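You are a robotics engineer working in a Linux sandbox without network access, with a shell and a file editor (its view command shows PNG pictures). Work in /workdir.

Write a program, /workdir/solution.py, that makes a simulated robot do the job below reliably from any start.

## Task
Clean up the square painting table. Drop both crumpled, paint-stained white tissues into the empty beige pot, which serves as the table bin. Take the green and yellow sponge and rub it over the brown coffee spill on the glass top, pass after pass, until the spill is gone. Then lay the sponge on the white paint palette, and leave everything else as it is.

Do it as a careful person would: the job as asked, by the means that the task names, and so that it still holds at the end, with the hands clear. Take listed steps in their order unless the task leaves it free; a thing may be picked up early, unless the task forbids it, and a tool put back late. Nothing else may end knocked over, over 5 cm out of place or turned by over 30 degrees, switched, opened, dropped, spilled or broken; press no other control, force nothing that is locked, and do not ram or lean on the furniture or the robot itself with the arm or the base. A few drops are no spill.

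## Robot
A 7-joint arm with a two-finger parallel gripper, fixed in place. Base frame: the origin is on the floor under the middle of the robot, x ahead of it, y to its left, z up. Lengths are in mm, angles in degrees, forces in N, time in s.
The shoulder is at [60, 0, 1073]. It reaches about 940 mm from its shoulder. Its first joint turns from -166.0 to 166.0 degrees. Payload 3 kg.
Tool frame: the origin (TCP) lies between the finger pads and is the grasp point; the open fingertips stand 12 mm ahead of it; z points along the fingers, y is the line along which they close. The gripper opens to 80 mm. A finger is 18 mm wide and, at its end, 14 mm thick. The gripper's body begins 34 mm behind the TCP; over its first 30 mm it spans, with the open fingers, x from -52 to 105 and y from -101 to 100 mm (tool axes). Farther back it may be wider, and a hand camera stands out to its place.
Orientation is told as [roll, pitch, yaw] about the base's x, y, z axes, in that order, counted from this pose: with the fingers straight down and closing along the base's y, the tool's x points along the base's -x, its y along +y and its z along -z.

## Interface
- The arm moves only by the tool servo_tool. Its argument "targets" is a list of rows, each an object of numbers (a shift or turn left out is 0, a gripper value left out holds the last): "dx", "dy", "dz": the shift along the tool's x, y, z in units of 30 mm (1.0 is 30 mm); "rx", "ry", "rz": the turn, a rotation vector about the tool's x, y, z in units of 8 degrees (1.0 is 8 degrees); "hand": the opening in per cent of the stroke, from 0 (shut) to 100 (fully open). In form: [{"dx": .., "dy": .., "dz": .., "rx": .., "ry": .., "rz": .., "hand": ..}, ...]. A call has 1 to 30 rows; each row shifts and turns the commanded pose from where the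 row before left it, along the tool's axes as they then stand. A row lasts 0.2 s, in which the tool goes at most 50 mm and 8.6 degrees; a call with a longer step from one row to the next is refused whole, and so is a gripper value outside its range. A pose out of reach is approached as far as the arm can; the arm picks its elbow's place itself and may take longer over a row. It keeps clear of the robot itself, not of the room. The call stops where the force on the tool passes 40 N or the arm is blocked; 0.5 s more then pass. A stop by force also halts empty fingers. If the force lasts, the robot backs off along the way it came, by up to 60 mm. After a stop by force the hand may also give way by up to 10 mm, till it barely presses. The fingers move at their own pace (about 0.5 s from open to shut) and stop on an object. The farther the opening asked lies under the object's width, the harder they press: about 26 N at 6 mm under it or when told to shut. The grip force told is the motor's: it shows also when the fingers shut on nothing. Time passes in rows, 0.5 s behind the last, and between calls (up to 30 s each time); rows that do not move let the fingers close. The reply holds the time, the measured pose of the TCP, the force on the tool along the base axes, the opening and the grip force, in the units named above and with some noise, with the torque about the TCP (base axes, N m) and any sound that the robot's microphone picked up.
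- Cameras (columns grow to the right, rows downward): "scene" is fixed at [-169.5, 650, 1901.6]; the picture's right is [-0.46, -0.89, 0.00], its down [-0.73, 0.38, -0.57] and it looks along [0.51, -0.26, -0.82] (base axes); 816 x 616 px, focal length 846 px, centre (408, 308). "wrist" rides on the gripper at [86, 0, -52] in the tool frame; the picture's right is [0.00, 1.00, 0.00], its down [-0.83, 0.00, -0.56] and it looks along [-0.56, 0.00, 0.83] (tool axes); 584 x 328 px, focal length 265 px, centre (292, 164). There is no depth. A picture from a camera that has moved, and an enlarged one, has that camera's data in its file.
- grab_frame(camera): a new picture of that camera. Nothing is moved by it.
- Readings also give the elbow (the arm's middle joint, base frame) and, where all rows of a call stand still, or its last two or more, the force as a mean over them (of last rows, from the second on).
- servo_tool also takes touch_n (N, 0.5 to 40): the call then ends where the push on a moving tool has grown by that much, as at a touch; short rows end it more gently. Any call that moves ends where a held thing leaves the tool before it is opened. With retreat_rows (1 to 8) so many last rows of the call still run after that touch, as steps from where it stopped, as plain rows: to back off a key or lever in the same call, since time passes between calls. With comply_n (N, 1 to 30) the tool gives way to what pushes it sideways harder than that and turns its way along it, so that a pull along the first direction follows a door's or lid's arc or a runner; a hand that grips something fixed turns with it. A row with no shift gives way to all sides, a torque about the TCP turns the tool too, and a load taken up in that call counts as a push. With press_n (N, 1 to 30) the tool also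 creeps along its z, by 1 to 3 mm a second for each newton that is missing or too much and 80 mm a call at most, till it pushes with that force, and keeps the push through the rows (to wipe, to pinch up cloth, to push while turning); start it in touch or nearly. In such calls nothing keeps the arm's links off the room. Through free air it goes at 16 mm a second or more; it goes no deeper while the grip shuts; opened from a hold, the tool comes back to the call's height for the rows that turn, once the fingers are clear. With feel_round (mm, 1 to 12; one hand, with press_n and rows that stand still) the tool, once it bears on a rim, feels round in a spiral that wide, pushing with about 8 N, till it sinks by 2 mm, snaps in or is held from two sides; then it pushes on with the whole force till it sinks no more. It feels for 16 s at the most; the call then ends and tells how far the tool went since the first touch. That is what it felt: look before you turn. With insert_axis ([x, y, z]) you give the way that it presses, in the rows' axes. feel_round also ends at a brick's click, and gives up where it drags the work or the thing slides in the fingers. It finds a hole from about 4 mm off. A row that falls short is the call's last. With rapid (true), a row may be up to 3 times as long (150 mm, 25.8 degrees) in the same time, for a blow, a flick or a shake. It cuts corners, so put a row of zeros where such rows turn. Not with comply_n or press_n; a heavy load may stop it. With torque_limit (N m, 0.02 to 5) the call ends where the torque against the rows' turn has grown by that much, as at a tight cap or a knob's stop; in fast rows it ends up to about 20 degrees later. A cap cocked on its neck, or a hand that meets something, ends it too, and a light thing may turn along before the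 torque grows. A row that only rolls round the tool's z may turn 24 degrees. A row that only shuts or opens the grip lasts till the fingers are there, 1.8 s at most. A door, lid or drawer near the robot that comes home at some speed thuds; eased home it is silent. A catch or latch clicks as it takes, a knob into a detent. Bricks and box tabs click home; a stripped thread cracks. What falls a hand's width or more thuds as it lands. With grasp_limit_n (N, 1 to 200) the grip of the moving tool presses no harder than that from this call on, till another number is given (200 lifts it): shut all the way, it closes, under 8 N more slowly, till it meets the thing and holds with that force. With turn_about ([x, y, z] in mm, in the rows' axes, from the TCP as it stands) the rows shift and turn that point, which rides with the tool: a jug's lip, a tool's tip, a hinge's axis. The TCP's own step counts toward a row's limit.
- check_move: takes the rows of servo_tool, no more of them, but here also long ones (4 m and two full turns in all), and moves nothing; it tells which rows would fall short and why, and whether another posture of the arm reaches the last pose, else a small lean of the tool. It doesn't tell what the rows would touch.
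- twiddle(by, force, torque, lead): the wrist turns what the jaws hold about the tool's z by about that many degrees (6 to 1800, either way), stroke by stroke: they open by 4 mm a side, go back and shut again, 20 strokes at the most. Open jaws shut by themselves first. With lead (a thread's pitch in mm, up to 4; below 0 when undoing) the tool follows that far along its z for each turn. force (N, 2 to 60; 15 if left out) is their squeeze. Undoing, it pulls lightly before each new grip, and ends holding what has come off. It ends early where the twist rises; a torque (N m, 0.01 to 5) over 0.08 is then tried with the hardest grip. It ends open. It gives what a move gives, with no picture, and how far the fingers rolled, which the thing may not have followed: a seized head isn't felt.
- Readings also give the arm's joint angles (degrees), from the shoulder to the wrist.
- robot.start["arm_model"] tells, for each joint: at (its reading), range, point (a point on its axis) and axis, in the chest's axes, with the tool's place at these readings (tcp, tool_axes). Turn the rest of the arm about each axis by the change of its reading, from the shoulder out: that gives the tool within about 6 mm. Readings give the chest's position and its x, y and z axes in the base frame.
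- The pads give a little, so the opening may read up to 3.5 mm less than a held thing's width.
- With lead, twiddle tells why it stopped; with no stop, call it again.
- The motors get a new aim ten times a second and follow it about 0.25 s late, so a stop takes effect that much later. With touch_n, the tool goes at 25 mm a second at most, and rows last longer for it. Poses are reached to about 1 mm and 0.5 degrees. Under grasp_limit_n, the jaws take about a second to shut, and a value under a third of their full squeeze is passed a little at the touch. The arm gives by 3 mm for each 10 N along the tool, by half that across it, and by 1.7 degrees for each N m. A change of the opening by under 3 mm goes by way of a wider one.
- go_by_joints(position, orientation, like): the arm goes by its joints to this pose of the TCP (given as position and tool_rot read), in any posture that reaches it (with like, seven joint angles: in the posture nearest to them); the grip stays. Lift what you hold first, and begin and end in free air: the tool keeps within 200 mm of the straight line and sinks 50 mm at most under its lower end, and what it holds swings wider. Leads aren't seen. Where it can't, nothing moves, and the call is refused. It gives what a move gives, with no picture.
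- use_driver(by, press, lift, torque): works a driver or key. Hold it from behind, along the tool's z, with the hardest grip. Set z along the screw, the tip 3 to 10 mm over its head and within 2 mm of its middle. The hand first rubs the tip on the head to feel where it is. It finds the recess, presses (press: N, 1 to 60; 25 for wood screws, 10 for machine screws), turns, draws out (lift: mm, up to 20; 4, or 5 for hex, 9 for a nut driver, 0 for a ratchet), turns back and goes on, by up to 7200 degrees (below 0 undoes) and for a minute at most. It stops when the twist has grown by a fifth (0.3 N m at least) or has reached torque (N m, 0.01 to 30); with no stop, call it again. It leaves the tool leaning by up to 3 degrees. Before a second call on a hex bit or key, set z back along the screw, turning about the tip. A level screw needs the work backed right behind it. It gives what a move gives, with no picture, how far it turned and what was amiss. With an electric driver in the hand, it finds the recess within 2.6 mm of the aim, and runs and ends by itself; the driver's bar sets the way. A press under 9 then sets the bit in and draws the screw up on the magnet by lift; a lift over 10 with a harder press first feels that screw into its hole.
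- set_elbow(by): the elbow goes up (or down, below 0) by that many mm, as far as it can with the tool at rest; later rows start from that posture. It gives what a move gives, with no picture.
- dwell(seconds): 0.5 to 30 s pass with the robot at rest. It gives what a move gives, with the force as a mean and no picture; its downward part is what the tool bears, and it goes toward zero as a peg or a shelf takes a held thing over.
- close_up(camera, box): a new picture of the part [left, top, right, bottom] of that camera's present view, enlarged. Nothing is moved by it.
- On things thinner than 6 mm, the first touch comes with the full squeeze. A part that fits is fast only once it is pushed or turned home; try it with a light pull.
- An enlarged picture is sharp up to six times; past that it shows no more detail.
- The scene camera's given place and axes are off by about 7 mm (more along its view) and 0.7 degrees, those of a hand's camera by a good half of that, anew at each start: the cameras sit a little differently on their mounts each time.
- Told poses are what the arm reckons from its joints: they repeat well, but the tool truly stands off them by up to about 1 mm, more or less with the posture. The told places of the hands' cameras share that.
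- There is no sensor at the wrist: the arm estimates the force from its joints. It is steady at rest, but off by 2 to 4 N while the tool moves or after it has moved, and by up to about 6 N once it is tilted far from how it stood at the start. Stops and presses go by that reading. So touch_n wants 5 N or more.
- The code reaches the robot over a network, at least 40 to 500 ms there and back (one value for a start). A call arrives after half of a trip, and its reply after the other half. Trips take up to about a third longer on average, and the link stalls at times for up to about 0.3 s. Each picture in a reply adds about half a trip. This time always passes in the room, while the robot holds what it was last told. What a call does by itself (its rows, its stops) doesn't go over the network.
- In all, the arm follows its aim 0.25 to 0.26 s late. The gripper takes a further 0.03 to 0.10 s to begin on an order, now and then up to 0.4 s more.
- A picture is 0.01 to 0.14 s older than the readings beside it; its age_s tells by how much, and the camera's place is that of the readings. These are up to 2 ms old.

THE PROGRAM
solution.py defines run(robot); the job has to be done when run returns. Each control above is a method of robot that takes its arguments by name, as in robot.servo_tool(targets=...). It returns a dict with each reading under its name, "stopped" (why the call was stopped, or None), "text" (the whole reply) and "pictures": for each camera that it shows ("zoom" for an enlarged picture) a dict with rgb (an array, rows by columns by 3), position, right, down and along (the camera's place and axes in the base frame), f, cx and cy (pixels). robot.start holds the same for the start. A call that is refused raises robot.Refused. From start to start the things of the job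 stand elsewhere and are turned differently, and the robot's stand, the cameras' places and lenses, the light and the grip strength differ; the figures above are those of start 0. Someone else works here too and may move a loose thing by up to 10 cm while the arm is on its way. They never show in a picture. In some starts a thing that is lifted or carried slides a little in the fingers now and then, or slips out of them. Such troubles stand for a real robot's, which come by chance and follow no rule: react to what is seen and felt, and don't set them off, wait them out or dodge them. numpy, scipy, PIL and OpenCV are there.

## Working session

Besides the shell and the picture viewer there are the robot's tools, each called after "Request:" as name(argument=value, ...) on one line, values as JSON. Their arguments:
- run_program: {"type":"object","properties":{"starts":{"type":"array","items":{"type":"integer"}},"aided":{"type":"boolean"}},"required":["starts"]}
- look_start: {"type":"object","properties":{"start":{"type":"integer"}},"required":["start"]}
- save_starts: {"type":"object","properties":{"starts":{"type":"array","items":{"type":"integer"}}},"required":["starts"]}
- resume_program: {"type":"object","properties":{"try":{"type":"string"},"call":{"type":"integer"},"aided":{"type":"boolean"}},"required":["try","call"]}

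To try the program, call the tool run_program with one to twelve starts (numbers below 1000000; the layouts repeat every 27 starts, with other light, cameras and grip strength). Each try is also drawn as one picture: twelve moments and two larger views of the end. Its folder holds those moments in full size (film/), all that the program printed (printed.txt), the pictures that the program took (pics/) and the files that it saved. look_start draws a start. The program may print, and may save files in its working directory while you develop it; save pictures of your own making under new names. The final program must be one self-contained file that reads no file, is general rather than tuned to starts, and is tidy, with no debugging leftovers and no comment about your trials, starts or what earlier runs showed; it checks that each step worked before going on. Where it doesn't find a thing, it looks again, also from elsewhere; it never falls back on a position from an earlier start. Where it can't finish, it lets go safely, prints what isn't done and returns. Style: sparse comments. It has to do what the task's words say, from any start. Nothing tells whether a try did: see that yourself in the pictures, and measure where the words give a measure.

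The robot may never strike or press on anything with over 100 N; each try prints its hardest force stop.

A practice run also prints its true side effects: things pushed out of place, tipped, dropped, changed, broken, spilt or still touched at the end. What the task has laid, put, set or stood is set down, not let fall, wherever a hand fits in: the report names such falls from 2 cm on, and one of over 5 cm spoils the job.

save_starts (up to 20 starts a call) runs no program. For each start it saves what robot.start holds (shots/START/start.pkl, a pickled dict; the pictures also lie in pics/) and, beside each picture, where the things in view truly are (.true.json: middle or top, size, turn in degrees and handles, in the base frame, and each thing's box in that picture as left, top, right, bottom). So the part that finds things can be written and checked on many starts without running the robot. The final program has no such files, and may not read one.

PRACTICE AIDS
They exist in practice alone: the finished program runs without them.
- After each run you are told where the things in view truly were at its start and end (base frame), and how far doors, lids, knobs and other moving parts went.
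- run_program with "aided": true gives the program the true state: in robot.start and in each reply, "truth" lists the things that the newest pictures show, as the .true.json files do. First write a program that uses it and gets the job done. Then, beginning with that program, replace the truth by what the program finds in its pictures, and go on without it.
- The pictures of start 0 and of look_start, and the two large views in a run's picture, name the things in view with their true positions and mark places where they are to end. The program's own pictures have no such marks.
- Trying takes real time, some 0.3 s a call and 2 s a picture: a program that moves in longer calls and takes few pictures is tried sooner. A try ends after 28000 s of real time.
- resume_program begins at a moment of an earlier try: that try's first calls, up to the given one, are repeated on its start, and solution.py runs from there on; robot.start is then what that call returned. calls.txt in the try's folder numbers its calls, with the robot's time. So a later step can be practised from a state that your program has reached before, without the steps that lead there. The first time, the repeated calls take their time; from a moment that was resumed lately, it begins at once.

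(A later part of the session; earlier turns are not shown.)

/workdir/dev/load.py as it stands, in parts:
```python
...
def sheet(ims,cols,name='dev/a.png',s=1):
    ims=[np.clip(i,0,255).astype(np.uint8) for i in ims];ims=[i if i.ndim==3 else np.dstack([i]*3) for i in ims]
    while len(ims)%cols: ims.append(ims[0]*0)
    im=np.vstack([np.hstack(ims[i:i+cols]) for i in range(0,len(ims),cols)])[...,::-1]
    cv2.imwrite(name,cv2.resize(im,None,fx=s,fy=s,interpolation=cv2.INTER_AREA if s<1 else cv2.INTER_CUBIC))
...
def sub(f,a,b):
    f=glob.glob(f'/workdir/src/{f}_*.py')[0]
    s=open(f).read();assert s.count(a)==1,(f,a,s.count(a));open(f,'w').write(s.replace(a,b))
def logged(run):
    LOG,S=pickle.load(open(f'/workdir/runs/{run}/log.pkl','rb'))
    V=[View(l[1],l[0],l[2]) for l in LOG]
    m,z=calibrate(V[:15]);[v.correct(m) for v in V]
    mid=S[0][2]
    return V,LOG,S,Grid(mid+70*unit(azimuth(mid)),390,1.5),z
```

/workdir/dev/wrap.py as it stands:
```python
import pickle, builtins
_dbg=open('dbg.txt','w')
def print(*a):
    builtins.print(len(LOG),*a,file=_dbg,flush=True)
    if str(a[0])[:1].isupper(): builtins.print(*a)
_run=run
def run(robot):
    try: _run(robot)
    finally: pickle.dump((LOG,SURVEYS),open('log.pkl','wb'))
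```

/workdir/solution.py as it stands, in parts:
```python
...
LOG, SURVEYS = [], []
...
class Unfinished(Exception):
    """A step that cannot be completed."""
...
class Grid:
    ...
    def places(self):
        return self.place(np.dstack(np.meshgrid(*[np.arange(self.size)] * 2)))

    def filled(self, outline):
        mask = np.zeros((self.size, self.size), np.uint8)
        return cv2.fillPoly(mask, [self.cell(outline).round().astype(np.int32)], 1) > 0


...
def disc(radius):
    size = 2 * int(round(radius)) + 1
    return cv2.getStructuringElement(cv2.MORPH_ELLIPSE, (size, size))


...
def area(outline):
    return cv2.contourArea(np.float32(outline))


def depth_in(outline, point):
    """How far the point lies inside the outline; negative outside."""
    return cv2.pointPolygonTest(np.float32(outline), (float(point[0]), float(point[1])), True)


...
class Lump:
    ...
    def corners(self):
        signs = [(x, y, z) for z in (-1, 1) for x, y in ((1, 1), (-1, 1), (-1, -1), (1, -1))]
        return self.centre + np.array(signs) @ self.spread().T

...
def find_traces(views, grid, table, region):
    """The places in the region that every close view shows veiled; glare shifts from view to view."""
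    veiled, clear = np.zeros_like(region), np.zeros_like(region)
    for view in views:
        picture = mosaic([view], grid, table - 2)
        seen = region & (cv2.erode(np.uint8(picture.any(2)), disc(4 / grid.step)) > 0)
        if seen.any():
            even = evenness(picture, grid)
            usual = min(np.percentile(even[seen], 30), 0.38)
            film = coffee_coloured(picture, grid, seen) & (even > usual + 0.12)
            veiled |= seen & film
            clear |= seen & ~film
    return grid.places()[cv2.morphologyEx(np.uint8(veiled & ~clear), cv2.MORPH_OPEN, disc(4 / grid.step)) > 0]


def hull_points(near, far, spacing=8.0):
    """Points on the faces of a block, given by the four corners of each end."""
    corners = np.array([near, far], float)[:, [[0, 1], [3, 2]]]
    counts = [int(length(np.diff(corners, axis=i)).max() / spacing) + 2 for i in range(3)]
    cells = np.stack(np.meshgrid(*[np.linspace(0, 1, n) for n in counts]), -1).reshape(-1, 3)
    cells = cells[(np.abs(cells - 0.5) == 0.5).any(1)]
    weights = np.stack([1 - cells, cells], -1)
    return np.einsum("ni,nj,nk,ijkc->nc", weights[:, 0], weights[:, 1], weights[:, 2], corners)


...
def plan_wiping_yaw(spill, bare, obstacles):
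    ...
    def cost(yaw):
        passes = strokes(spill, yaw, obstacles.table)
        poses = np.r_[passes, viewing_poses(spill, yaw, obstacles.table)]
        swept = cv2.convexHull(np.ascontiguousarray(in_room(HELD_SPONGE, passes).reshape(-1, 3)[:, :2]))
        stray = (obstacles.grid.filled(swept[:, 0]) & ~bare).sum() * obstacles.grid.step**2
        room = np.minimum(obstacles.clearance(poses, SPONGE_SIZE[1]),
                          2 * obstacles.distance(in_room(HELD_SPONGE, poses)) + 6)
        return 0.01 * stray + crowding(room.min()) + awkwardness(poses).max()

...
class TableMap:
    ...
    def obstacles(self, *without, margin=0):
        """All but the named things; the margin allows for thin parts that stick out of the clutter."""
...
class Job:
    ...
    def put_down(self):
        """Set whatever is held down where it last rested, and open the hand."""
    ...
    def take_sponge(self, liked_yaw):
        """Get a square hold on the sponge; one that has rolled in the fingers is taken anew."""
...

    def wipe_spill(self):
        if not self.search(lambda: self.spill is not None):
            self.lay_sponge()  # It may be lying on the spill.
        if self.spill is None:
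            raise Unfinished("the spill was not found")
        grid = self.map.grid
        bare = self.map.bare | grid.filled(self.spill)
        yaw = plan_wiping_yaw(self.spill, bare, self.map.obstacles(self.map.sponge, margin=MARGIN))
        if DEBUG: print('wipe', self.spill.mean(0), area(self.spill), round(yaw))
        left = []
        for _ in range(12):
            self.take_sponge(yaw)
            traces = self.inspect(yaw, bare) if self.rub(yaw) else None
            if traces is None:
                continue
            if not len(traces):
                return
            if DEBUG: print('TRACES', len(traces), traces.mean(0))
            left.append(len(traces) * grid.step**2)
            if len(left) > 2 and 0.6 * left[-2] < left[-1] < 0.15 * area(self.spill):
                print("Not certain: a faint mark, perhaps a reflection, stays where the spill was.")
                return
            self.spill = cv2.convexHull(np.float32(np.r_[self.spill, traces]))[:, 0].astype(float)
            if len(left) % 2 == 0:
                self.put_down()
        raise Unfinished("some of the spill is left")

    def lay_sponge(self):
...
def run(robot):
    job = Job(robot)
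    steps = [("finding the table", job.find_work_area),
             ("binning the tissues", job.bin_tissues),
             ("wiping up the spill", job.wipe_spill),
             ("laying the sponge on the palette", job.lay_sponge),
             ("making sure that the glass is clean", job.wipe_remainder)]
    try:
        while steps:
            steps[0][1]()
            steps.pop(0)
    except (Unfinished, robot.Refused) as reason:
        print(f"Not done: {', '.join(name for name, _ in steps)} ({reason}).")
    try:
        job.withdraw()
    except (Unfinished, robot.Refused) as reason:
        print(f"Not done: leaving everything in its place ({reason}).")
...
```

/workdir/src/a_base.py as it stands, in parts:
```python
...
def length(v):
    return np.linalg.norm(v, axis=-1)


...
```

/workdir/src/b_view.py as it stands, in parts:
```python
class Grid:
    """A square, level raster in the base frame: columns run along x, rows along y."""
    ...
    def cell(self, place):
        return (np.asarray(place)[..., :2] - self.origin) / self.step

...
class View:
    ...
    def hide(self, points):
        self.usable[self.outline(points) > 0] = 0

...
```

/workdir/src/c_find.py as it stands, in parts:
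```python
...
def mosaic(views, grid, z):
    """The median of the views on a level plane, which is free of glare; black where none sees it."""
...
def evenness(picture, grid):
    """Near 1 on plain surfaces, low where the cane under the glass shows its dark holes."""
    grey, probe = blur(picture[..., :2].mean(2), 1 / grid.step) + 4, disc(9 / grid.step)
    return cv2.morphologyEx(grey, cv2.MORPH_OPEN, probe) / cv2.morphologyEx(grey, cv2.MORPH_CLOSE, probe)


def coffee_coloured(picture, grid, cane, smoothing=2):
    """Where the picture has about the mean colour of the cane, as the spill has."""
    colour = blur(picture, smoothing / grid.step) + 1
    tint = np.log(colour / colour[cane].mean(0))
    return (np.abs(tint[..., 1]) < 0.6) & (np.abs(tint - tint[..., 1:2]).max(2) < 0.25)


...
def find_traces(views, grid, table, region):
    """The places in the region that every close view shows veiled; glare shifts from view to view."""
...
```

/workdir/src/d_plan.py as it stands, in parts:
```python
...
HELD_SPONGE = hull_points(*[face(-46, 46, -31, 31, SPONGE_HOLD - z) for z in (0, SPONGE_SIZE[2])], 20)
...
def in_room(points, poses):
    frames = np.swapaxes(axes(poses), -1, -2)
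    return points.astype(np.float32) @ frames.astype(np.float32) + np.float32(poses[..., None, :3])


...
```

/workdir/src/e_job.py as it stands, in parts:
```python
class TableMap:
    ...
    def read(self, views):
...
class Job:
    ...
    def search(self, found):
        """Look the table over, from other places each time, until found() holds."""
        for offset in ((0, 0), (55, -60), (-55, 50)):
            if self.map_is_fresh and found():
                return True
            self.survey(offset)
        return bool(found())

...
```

```bash
cd /workdir && cat > dev/t26.py <<'E'
exec(open('dev/load.py').read())
import re
ims=[]
for r in sys.argv[1:]:
    V,L,S,G0,z=logged(r);txt=open(f'runs/{r}/dbg.txt').read()
    n=int(re.findall(r'(\d+) +pot change',txt)[-1])
    c=np.array(re.search(r'wipe \[(.*?)\]',txt)[1].split(),float);G=Grid(c,85,0.85)
    a,b,_=S[-1]
    ims.append(np.hstack([cv2.resize(L[n-1][1]['rgb'][80:200,232:352],(G.size,G.size)),mosaic([v for v in V[a:b] if length(v.position[:2]-c)<260],G,z-3)[::-1]]))
    print(r,'room',re.findall(r'pinch \[.*?\] (\S+)',txt),'gap',re.findall(r'lifted (\S+)',txt),'chg',re.findall(r'change (\S+)',txt),'again',re.findall(r'again (\S+)',txt),'shown',re.findall(r'shown (\S+)',txt),'pal',re.findall(r'palette \d+ (\S+)',txt),'h',re.findall(r'carried at (\S+)',txt)[2:],'touch',txt.count('touch'))
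sheet(ims,4)
E
python3 dev/t26.py 019_start{87,91,92,93,94,98,99,102,103,104,106,107} | tr -d "',"
```

```text
019_start87 room [14.9 4.6] gap [7.0 5.5 38.5] chg [0.42 0.55] again [0.56 0.59] shown [0.55 0.55 1.0] pal [0.85] h [56 56 56] touch 0
019_start91 room [14.0 5.3] gap [6.7 4.9 38.6] chg [0.25 0.6] again [0.55 0.65] shown [0.45 0.52 1.0] pal [0.82] h [56 56 56] touch 0
019_start92 room [14.2 4.3] gap [9.0 6.5 41.9] chg [0.51 0.62] again [0.62 0.66] shown [0.42 0.46 1.0] pal [0.83] h [56 56 56] touch 0
019_start93 room [14.9 5.3] gap [8.6 5.5 45.6] chg [0.5 0.48] again [0.57 0.59] shown [0.41 0.47 1.0] pal [0.86] h [56 56 56] touch 0
019_start94 room [14.5 4.5] gap [6.2 5.2 37.2 35.8] chg [0.47 0.44] again [0.51 0.56] shown [0.51 0.52 1.0 1.0] pal [0.76] h [56 56 56 56 56 56 56] touch 0
019_start98 room [14.6 5.6] gap [7.5 4.8 37.1] chg [0.41 0.64] again [0.52 0.56] shown [0.53 0.49 1.0] pal [0.87] h [57 56 86] touch 0
019_start99 room [14.2 5.6] gap [7.6 4.8 36.0] chg [0.37 0.57] again [0.6 0.55] shown [0.53 0.52 1.0] pal [0.85] h [56 56 56] touch 0
019_start102 room [14.4 3.4] gap [5.8 5.4 37.1] chg [0.54 0.41] again [0.64 0.71] shown [0.58 0.52 1.0] pal [0.85] h [57 56 56] touch 0
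019_start103 room [14.6 4.4] gap [5.9 6.2 40.9] chg [0.31 0.63] again [0.57 0.52] shown [0.52 0.47 1.0] pal [0.89] h [56 56 86] touch 0
019_start104 room [13.9 5.2] gap [7.2 5.2 37.2] chg [0.36 0.37] again [0.46 0.51] shown [0.62 0.57 1.0] pal [0.88] h [56 56 86] touch 0
019_start106 room [14.5 5.1] gap [7.2 5.4 41.0] chg [0.44 0.47] again [0.61 0.59] shown [0.53 0.52 0.99] pal [0.86] h [56 56 57] touch 0
019_start107 room [14.2 4.4] gap [7.0 5.5 38.1] chg [0.39 0.52] again [0.46 0.55] shown [0.45 0.56 1.0] pal [0.83] h [56 56 56] touch 1
```

View /workdir/dev/a.png

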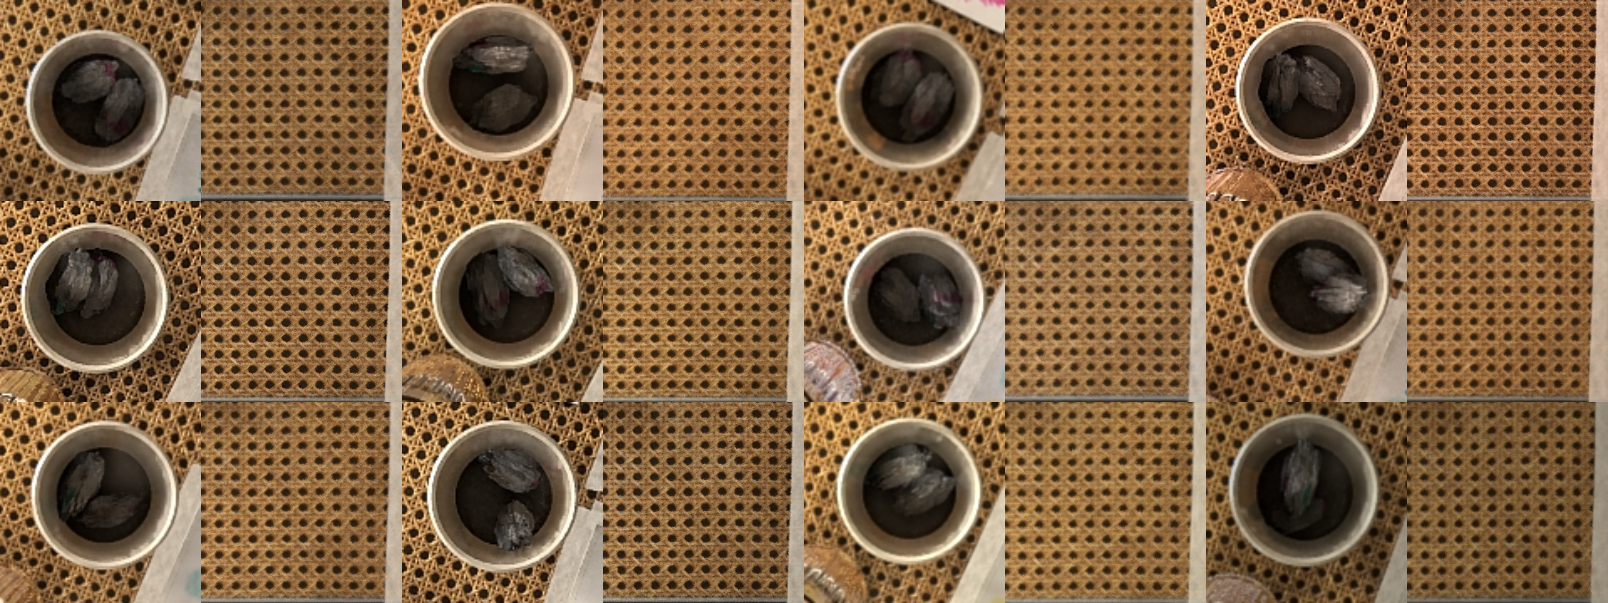

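```bash
cd /workdir && cat > dev/e7.py <<'E'
exec(open('dev/load.py').read())
sub('c','''    """The places in the region that every close view shows veiled; glare shifts from view to view."""
    veiled, clear = np.zeros_like(region), np.zeros_like(region)
''','''    """The places in the region that the close views agree are veiled; glare shifts from view to view."""
    veiled, clear = np.zeros((2, *region.shape), int)
''')
sub('c','''            veiled |= seen & film
            clear |= seen & ~film
    return grid.places()[cv2.morphologyEx(np.uint8(veiled & ~clear), cv2.MORPH_OPEN, disc(4 / grid.step)) > 0]
''','''            veiled += seen & film
            clear += seen & ~film
    agreed = np.uint8((veiled > 1) & (clear == 0))
    return grid.places()[cv2.morphologyEx(agreed, cv2.MORPH_OPEN, disc(4 / grid.step)) > 0]
''')
E
python3 dev/e7.py
cat > dev/trouble2.py <<'E'
_wipe=Job.wipe_spill;_rub=Job.rub;_st=strokes;_n=[0]
def wipe(self):
    _n[0]+=1
    if _n[0]==1:
        if self.map.pot.centre[1]>0:
            print('INJECT sponge on spill')
            self.take_sponge(0);self.resting_pose=np.r_[self.spill.mean(0),self.resting_pose[2:]];self.put_down();self.spill=None
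        else:
            print('INJECT short rub')
            def rub(self,yaw):
                global strokes
                strokes=lambda *a:_st(*a)[:2]
                r=_rub(self,yaw);strokes=_st;Job.rub=_rub
                return r
            Job.rub=rub
    _wipe(self)
Job.wipe_spill=wipe
E
cat src/*.py dev/trouble2.py dev/wrap.py > solution.py
```

```text
(no output)
```

Request:
run_program(starts=[47,73], aided=true)

```text
start 47: the program ran to its end; ended at 705 s after 429 calls; force stops 0; side effects: none; picture: runs/020_start47/film.png
truly, at the start (base frame, mm): crumpled tissue middle [623.0, 403.0, 762.0]; brush pot middle [773.0, 402.0, 800.0], turned -63.0 degrees; crumpled tissue middle [633.0, 361.0, 763.0]; sponge middle [485.0, 250.0, 766.0]; used palette middle [525.0, 467.0, 754.0], turned -90.0 degrees
truly, at the end (base frame, mm): brush pot middle [773.0, 402.0, 800.0], turned -63.0 degrees; sponge middle [526.0, 476.0, 775.0]; used palette middle [525.0, 467.0, 754.0], turned -90.0 degrees
truly, parts that move: greeting card cover turns from 0 (shut) to 178 (open) degrees: 36 at the start, 36 to 36 on the way, 36 at the end
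INJECT sponge on spill

start 73: the program ran to its end; ended at 433 s after 238 calls; force stops 0; side effects: none; picture: runs/020_start73/film.png
truly, at the start (base frame, mm): crumpled tissue middle [453.0, -573.0, 762.0]; brush pot middle [425.0, -740.0, 800.0], turned 180.0 degrees; crumpled tissue middle [411.0, -583.0, 763.0]; sponge middle [281.0, -439.0, 766.0]; used palette middle [517.0, -475.0, 754.0], turned -180.0 degrees; magenta pencil middle [440.0, -333.0, 780.0], turned 7.0 degrees; chutney cup middle [369.0, -286.0, 771.0], turned 180.0 degrees; lentil doughnut middle [391.0, -334.0, 766.0]; right tape on the unfinished painting middle [464.0, -286.0, 750.0], turned -90.0 degrees; steel bowl middle [365.0, -317.0, 766.0], turned 180.0 degrees; cream paper scrap middle [345.0, -231.0, 750.0], turned -171.0 degrees; bottom tape on the unfinished painting middle [525.0, -207.0, 751.0], turned 180.0 degrees; lentil doughnut middle [340.0, -336.0, 767.0]; unfinished bouquet painting middle [519.0, -290.0, 750.0], turned 180.0 degrees; left tape on the unfinished painting middle [575.0, -297.0, 750.0], turned -90.0 degrees; top tape on the unfinished painting middle [521.0, -373.0, 751.0], turned 180.0 degrees
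truly, at the end (base frame, mm): brush pot middle [425.0, -740.0, 800.0], turned -180.0 degrees; sponge middle [523.0, -478.0, 775.0]; used palette middle [517.0, -475.0, 754.0], turned 180.0 degrees; magenta pencil middle [440.0, -333.0, 780.0], turned 7.0 degrees; chutney cup middle [369.0, -286.0, 771.0], turned 180.0 degrees; lentil doughnut middle [391.0, -334.0, 766.0]; right tape on the unfinished painting middle [464.0, -286.0, 750.0], turned -90.0 degrees; steel bowl middle [365.0, -317.0, 766.0], turned 180.0 degrees; cream paper scrap middle [345.0, -231.0, 750.0], turned -171.0 degrees; bottom tape on the unfinished painting middle [525.0, -207.0, 751.0], turned 180.0 degrees; lentil doughnut middle [340.0, -336.0, 767.0]; unfinished bouquet painting middle [519.0, -290.0, 750.0], turned 180.0 degrees; left tape on the unfinished painting middle [575.0, -297.0, 750.0], turned -90.0 degrees; top tape on the unfinished painting middle [521.0, -373.0, 751.0], turned 180.0 degrees; right tape on the finished painting middle [614.0, -293.0, 750.0], turned -89.0 degrees; bottom tape on the finished painting middle [662.0, -215.0, 751.0], turned -177.0 degrees
INJECT short rub
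```

```bash
cd /workdir && for s in 47 73; do grep "survey\|wipe\|rubbed\|lay" runs/020_start$s/dbg.txt | sed -E 's/survey ([0-9]+) \[.*\] (\(array|None)/survey \1 \2/' | tail -9 | cut -c1-90; done; cat > dev/t27.py <<'E'
exec(open('dev/load.py').read())
import re
r=sys.argv[1]
V,L,S,G0,z=logged(r);txt=open(f'runs/{r}/dbg.txt').read()
c=np.array(re.search(r'wipe \[(.*?)\]',txt)[1].split(),float);n=int(re.search(r'(\d+) +rubbed',txt)[1]);m=n+7
G=Grid(c,90,1.5);ims=[]
for i in range(n,m):
    v=V[i];v.hide(in_room(1.1*HELD_SPONGE,L[i][0]));P=mosaic([v],G,z-2);e=evenness(P,G)
    seen=(length(G.places()-c)<70)&(cv2.erode(np.uint8(P.any(2)),disc(4/G.step))>0)
    ims.append(np.vstack([P,np.dstack([e*255]*3)*P.any(2)[...,None],np.dstack([coffee_coloured(P,G,seen)*seen*255]*3)]))
a,b,_=S[-1];P=mosaic(V[a:b],G,z-3);T=find_traces(V[n:m],G,z,length(G.places()-c)<70);Q=P.copy()
for p in G.cell(T).round().astype(int): Q[p[1],p[0]]=(255,0,0)
ims.append(np.vstack([P,np.dstack([evenness(P,G)*255]*3),Q]))
sheet(ims,8,s=1.6)
E
python3 dev/t27.py 020_start73
```

```text
84 survey 372 (array([581.2, 267.1, 767.4]), 180) False True
102 survey 425 (array([581.2, 267.1, 767.4]), 180) False True
120 survey 486 (array([582. , 267.1, 767.4]), 180) False True
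121 lay [525.3 474.7 784.4   0.    0.  180.6] 13.5 3.6
140 survey 571 (array([524.2, 474.9, 776.4]), 0) True True
140 wipe [576.3 304.3] 768.375 191
141   rubbed [ 1.2 -0.1 -3.8  0.2 -0.3 -0.2] [ 0.5 -3.7  7. ] 35.8 None
145 lay [525.2 475.  784.4   0.    0.  190.6] 13.5 3.6
164 survey 690 (array([525.6, 476.2, 776.4]), 11) False True
21 survey 59 (array([ 279.1, -438. ,  767. ]), 171) True True
43 survey 184 (array([ 279.1, -438. ,  767. ]), 171) True True
65 survey 295 (array([ 279.1, -438.1,  767. ]), 171) True True
65 wipe [ 317.2 -531.1] 6152.6275634765625 -92
66   rubbed [-2.3 -0.4 -5.4 -0.3  0.2 -0.4] [-3.7 -0.4  6.5] 42.6 None
73 lay [ 523.3 -474.7  784.     0.     0.   -90.7] 13.5 3.7
92 survey 420 (array([ 521.9, -476.7,  776. ]), 89) False True
```

View /workdir/dev/a.png

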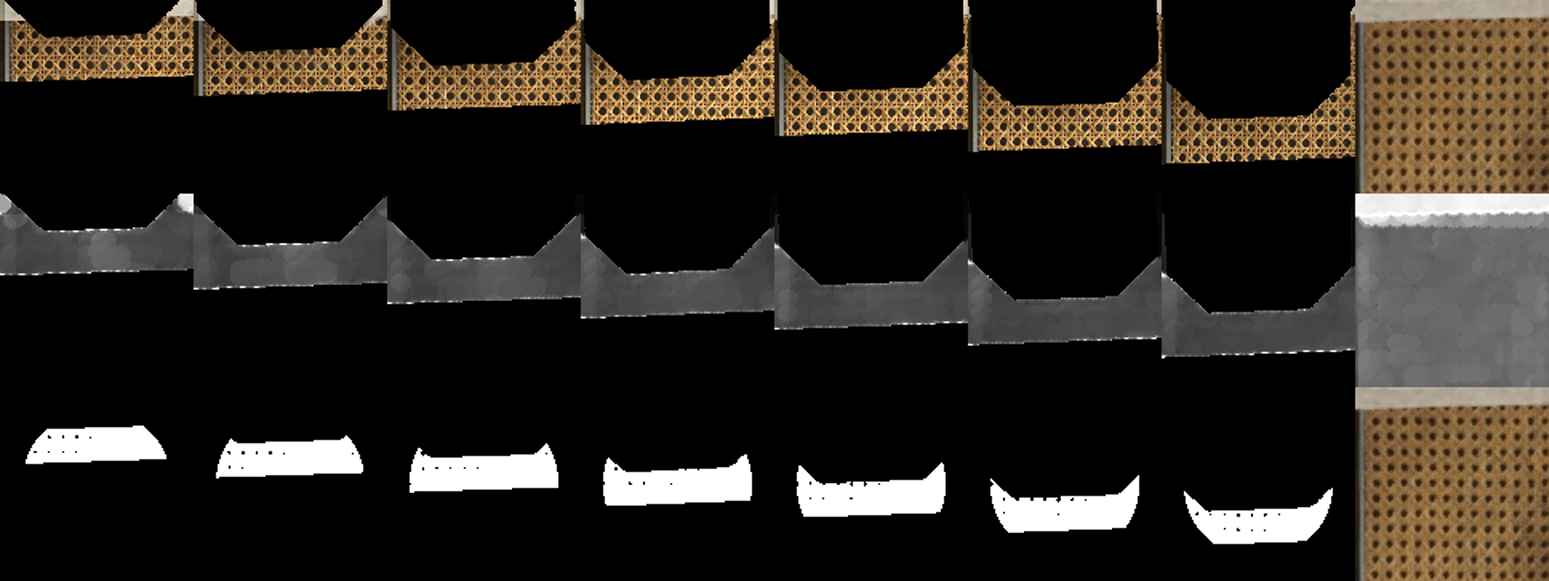

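```bash
cd /workdir && cat > dev/t28.py <<'E'
exec(open('dev/load.py').read())
r=sys.argv[1]
V,L,S,G0,z=logged(r);G=Grid([float(x) for x in sys.argv[2:4]],90,0.7)
sheet([mosaic([v for v in V[a:b] if length(v.position[:2]-G.origin-90)<260],G,z-3)[::-1] for a,b,_ in [S[0],*S[-3:]]],4)
E
python3 dev/t28.py 020_start47 582 266
sed -i 's/strokes=lambda \*a:_st(\*a)\[:2\]/strokes=lambda *a:np.array([shifted(_st(*a)[1],d*unit(a[1]+90)) for d in (6,0)])/' dev/trouble2.py; cat src/*.py dev/trouble2.py dev/wrap.py > solution.py
```

```text
(no output)
```

View /workdir/dev/a.png

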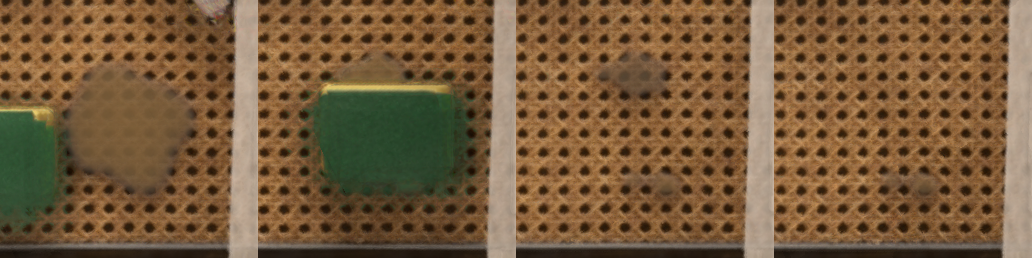

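Request:
run_program(starts=[73], aided=true)

```text
start 73: the program ran to its end; ended at 516 s after 267 calls; force stops 0; side effects: none; picture: runs/021_start73/film.png
truly, at the start (base frame, mm): crumpled tissue middle [453.0, -573.0, 762.0]; brush pot middle [425.0, -740.0, 800.0], turned 180.0 degrees; crumpled tissue middle [411.0, -583.0, 763.0]; sponge middle [281.0, -439.0, 766.0]; used palette middle [517.0, -475.0, 754.0], turned -180.0 degrees; magenta pencil middle [440.0, -333.0, 780.0], turned 7.0 degrees; chutney cup middle [369.0, -286.0, 771.0], turned 180.0 degrees; lentil doughnut middle [391.0, -334.0, 766.0]; right tape on the unfinished painting middle [464.0, -286.0, 750.0], turned -90.0 degrees; steel bowl middle [365.0, -317.0, 766.0], turned 180.0 degrees; cream paper scrap middle [345.0, -231.0, 750.0], turned -171.0 degrees; bottom tape on the unfinished painting middle [525.0, -207.0, 751.0], turned 180.0 degrees; lentil doughnut middle [340.0, -336.0, 767.0]; unfinished bouquet painting middle [519.0, -290.0, 750.0], turned 180.0 degrees; left tape on the unfinished painting middle [575.0, -297.0, 750.0], turned -90.0 degrees; top tape on the unfinished painting middle [521.0, -373.0, 751.0], turned 180.0 degrees
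truly, at the end (base frame, mm): brush pot middle [425.0, -740.0, 800.0], turned 180.0 degrees; sponge middle [523.0, -477.0, 775.0]; used palette middle [518.0, -474.0, 754.0], turned -180.0 degrees; magenta pencil middle [440.0, -333.0, 780.0], turned 7.0 degrees; chutney cup middle [369.0, -286.0, 771.0], turned 180.0 degrees; lentil doughnut middle [391.0, -334.0, 766.0]; right tape on the unfinished painting middle [464.0, -286.0, 750.0], turned -90.0 degrees; steel bowl middle [365.0, -317.0, 766.0], turned 180.0 degrees; cream paper scrap middle [345.0, -231.0, 750.0], turned -171.0 degrees; bottom tape on the unfinished painting middle [525.0, -207.0, 751.0], turned 180.0 degrees; lentil doughnut middle [340.0, -336.0, 767.0]; unfinished bouquet painting middle [519.0, -290.0, 750.0], turned 180.0 degrees; left tape on the unfinished painting middle [575.0, -297.0, 750.0], turned -90.0 degrees; top tape on the unfinished painting middle [521.0, -373.0, 751.0], turned 180.0 degrees; right tape on the finished painting middle [614.0, -293.0, 750.0], turned -89.0 degrees; bottom tape on the finished painting middle [662.0, -215.0, 751.0], turned -177.0 degrees
INJECT short rub
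TRACES 1363 [ 298.3 -515.9]
```

```bash
cd /workdir && cat > dev/e8.py <<'E'
exec(open('dev/load.py').read())
sub('b','''def depth_in(''','''def hull(*point_sets):
    return cv2.convexHull(np.float32(np.vstack(point_sets)))[:, 0].astype(float)


def depth_in(''')
sub('d','''        swept = cv2.convexHull(np.ascontiguousarray(in_room(HELD_SPONGE, passes).reshape(-1, 3)[:, :2]))
        stray = (obstacles.grid.filled(swept[:, 0]) & ~bare)''','''        swept = hull(*in_room(HELD_SPONGE, passes)[..., :2])
        stray = (obstacles.grid.filled(swept) & ~bare)''')
sub('e','self.spill = cv2.convexHull(np.float32(np.r_[self.spill, traces]))[:, 0].astype(float)','self.spill = hull(self.spill, traces)')
sub('e','''    def wipe_spill(self):
        if not self.search(lambda: self.spill is not None):
            self.lay_sponge()  # It may be lying on the spill.
        if self.spill is None:
            raise Unfinished("the spill was not found")
        grid''','''    def locate_spill(self):
        """Outline the spill, allowing for a sponge that lies on it."""
        self.search(lambda: self.spill is not None)
        sponge = self.map.sponge
        if self.spill is None:
            self.lay_sponge()
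        if self.spill is None:
            raise Unfinished("the spill was not found")
        if sponge:
            covered = sponge.corners()[:4, :2]
            if area(self.spill) < 0.7 * area(covered) and depth_in(covered, self.spill.mean(0)) > -35:
                self.spill = hull(self.spill, covered)

    def wipe_spill(self):
        grid''')
sub('e','''             ("wiping up the spill"''','''             ("finding the spill", job.locate_spill),
             ("wiping up the spill"''')
sub('e','''    except (Unfinished, robot.Refused) as reason:
        print(f"Not done: {', ''','''    except Exception as reason:
        print(f"Not done: {', ''')
sub('e','''    except (Unfinished, robot.Refused) as reason:''','''    except Exception as reason:''')
for f in glob.glob('src/d_*.py'):
    s=open(f).read().replace('hull_points','block_points');open(f,'w').write(s)
E
python3 dev/e8.py
cat > dev/build.py <<'E'
import glob,re,ast
s=''.join(open(f).read() for f in sorted(glob.glob('src/*.py')))
s=''.join(l for l in s.splitlines(True) if not re.search(r'DEBUG|\bLOG\b|SURVEYS|set_printoptions',l))
open('solution.py','w').write(s)
t=ast.parse(s)
used={n.id for n in ast.walk(t) if isinstance(n,ast.Name) and isinstance(n.ctx,ast.Load)}|{n.attr for n in ast.walk(t) if isinstance(n,ast.Attribute) and isinstance(n.ctx,ast.Load)}
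made={n.name for n in ast.walk(t) if isinstance(n,(ast.FunctionDef,ast.ClassDef))}|{n.id for n in ast.walk(t) if isinstance(n,ast.Name) and isinstance(n.ctx,ast.Store)}|{n.attr for n in ast.walk(t) if isinstance(n,ast.Attribute) and isinstance(n.ctx,ast.Store)}|{a.asname or a.name for n in ast.walk(t) if isinstance(n,(ast.Import,ast.ImportFrom)) for a in n.names}
print('unused',made-used)
for f in ast.walk(t):
    if isinstance(f,ast.FunctionDef):
        u={n.id for n in ast.walk(f) if isinstance(n,ast.Name) and isinstance(n.ctx,ast.Load)}
        m={n.id for n in ast.walk(f) if isinstance(n,ast.Name) and isinstance(n.ctx,ast.Store)}|{a.arg for a in f.args.args}
        if m-u-{'_','self'}: print(f.name,m-u-{'_','self'})
L=s.split('\n');print(len(L),'lines; docstrings',sum('"""' in l for l in L),'comments',sum('# ' in l for l in L))
for i,l in enumerate(L):
    if len(l)>110: print(i+1,len(l),l.strip()[:70])
E
python3 dev/build.py
```

```text
unused {'force', 'run', '_', '__init__'}
1426 lines; docstrings 68 comments 7
178 111 self.note(self.robot.go_by_joints(position=self.reply["position"], lik
805 111 best, least = evolve(cost, [-40, -40, ahead - 100, -13, -11, 0], [40, 
906 113 return np.array([[*(middle + o * unit(yaw)), table + SPONGE_HOLD + SPO
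953 115 total += sum(np.maximum(v.radius + 45 - length(poses[:, :2] - v.centre
1009 111 patches = [(cv2.dilate(np.uint8(self.clutter), disc(margin / grid.step
1130 112 if self.map.spill is not None and (self.spill is None or area(self.map
1172 115 if self.arm.gap > 2 and self.arm.move(shifted(plan.pose, [0, 0, 6]), s
1299 116 plan = plan_upright(place, sponge.angle + 180 * np.arange(-2, 3), like
```

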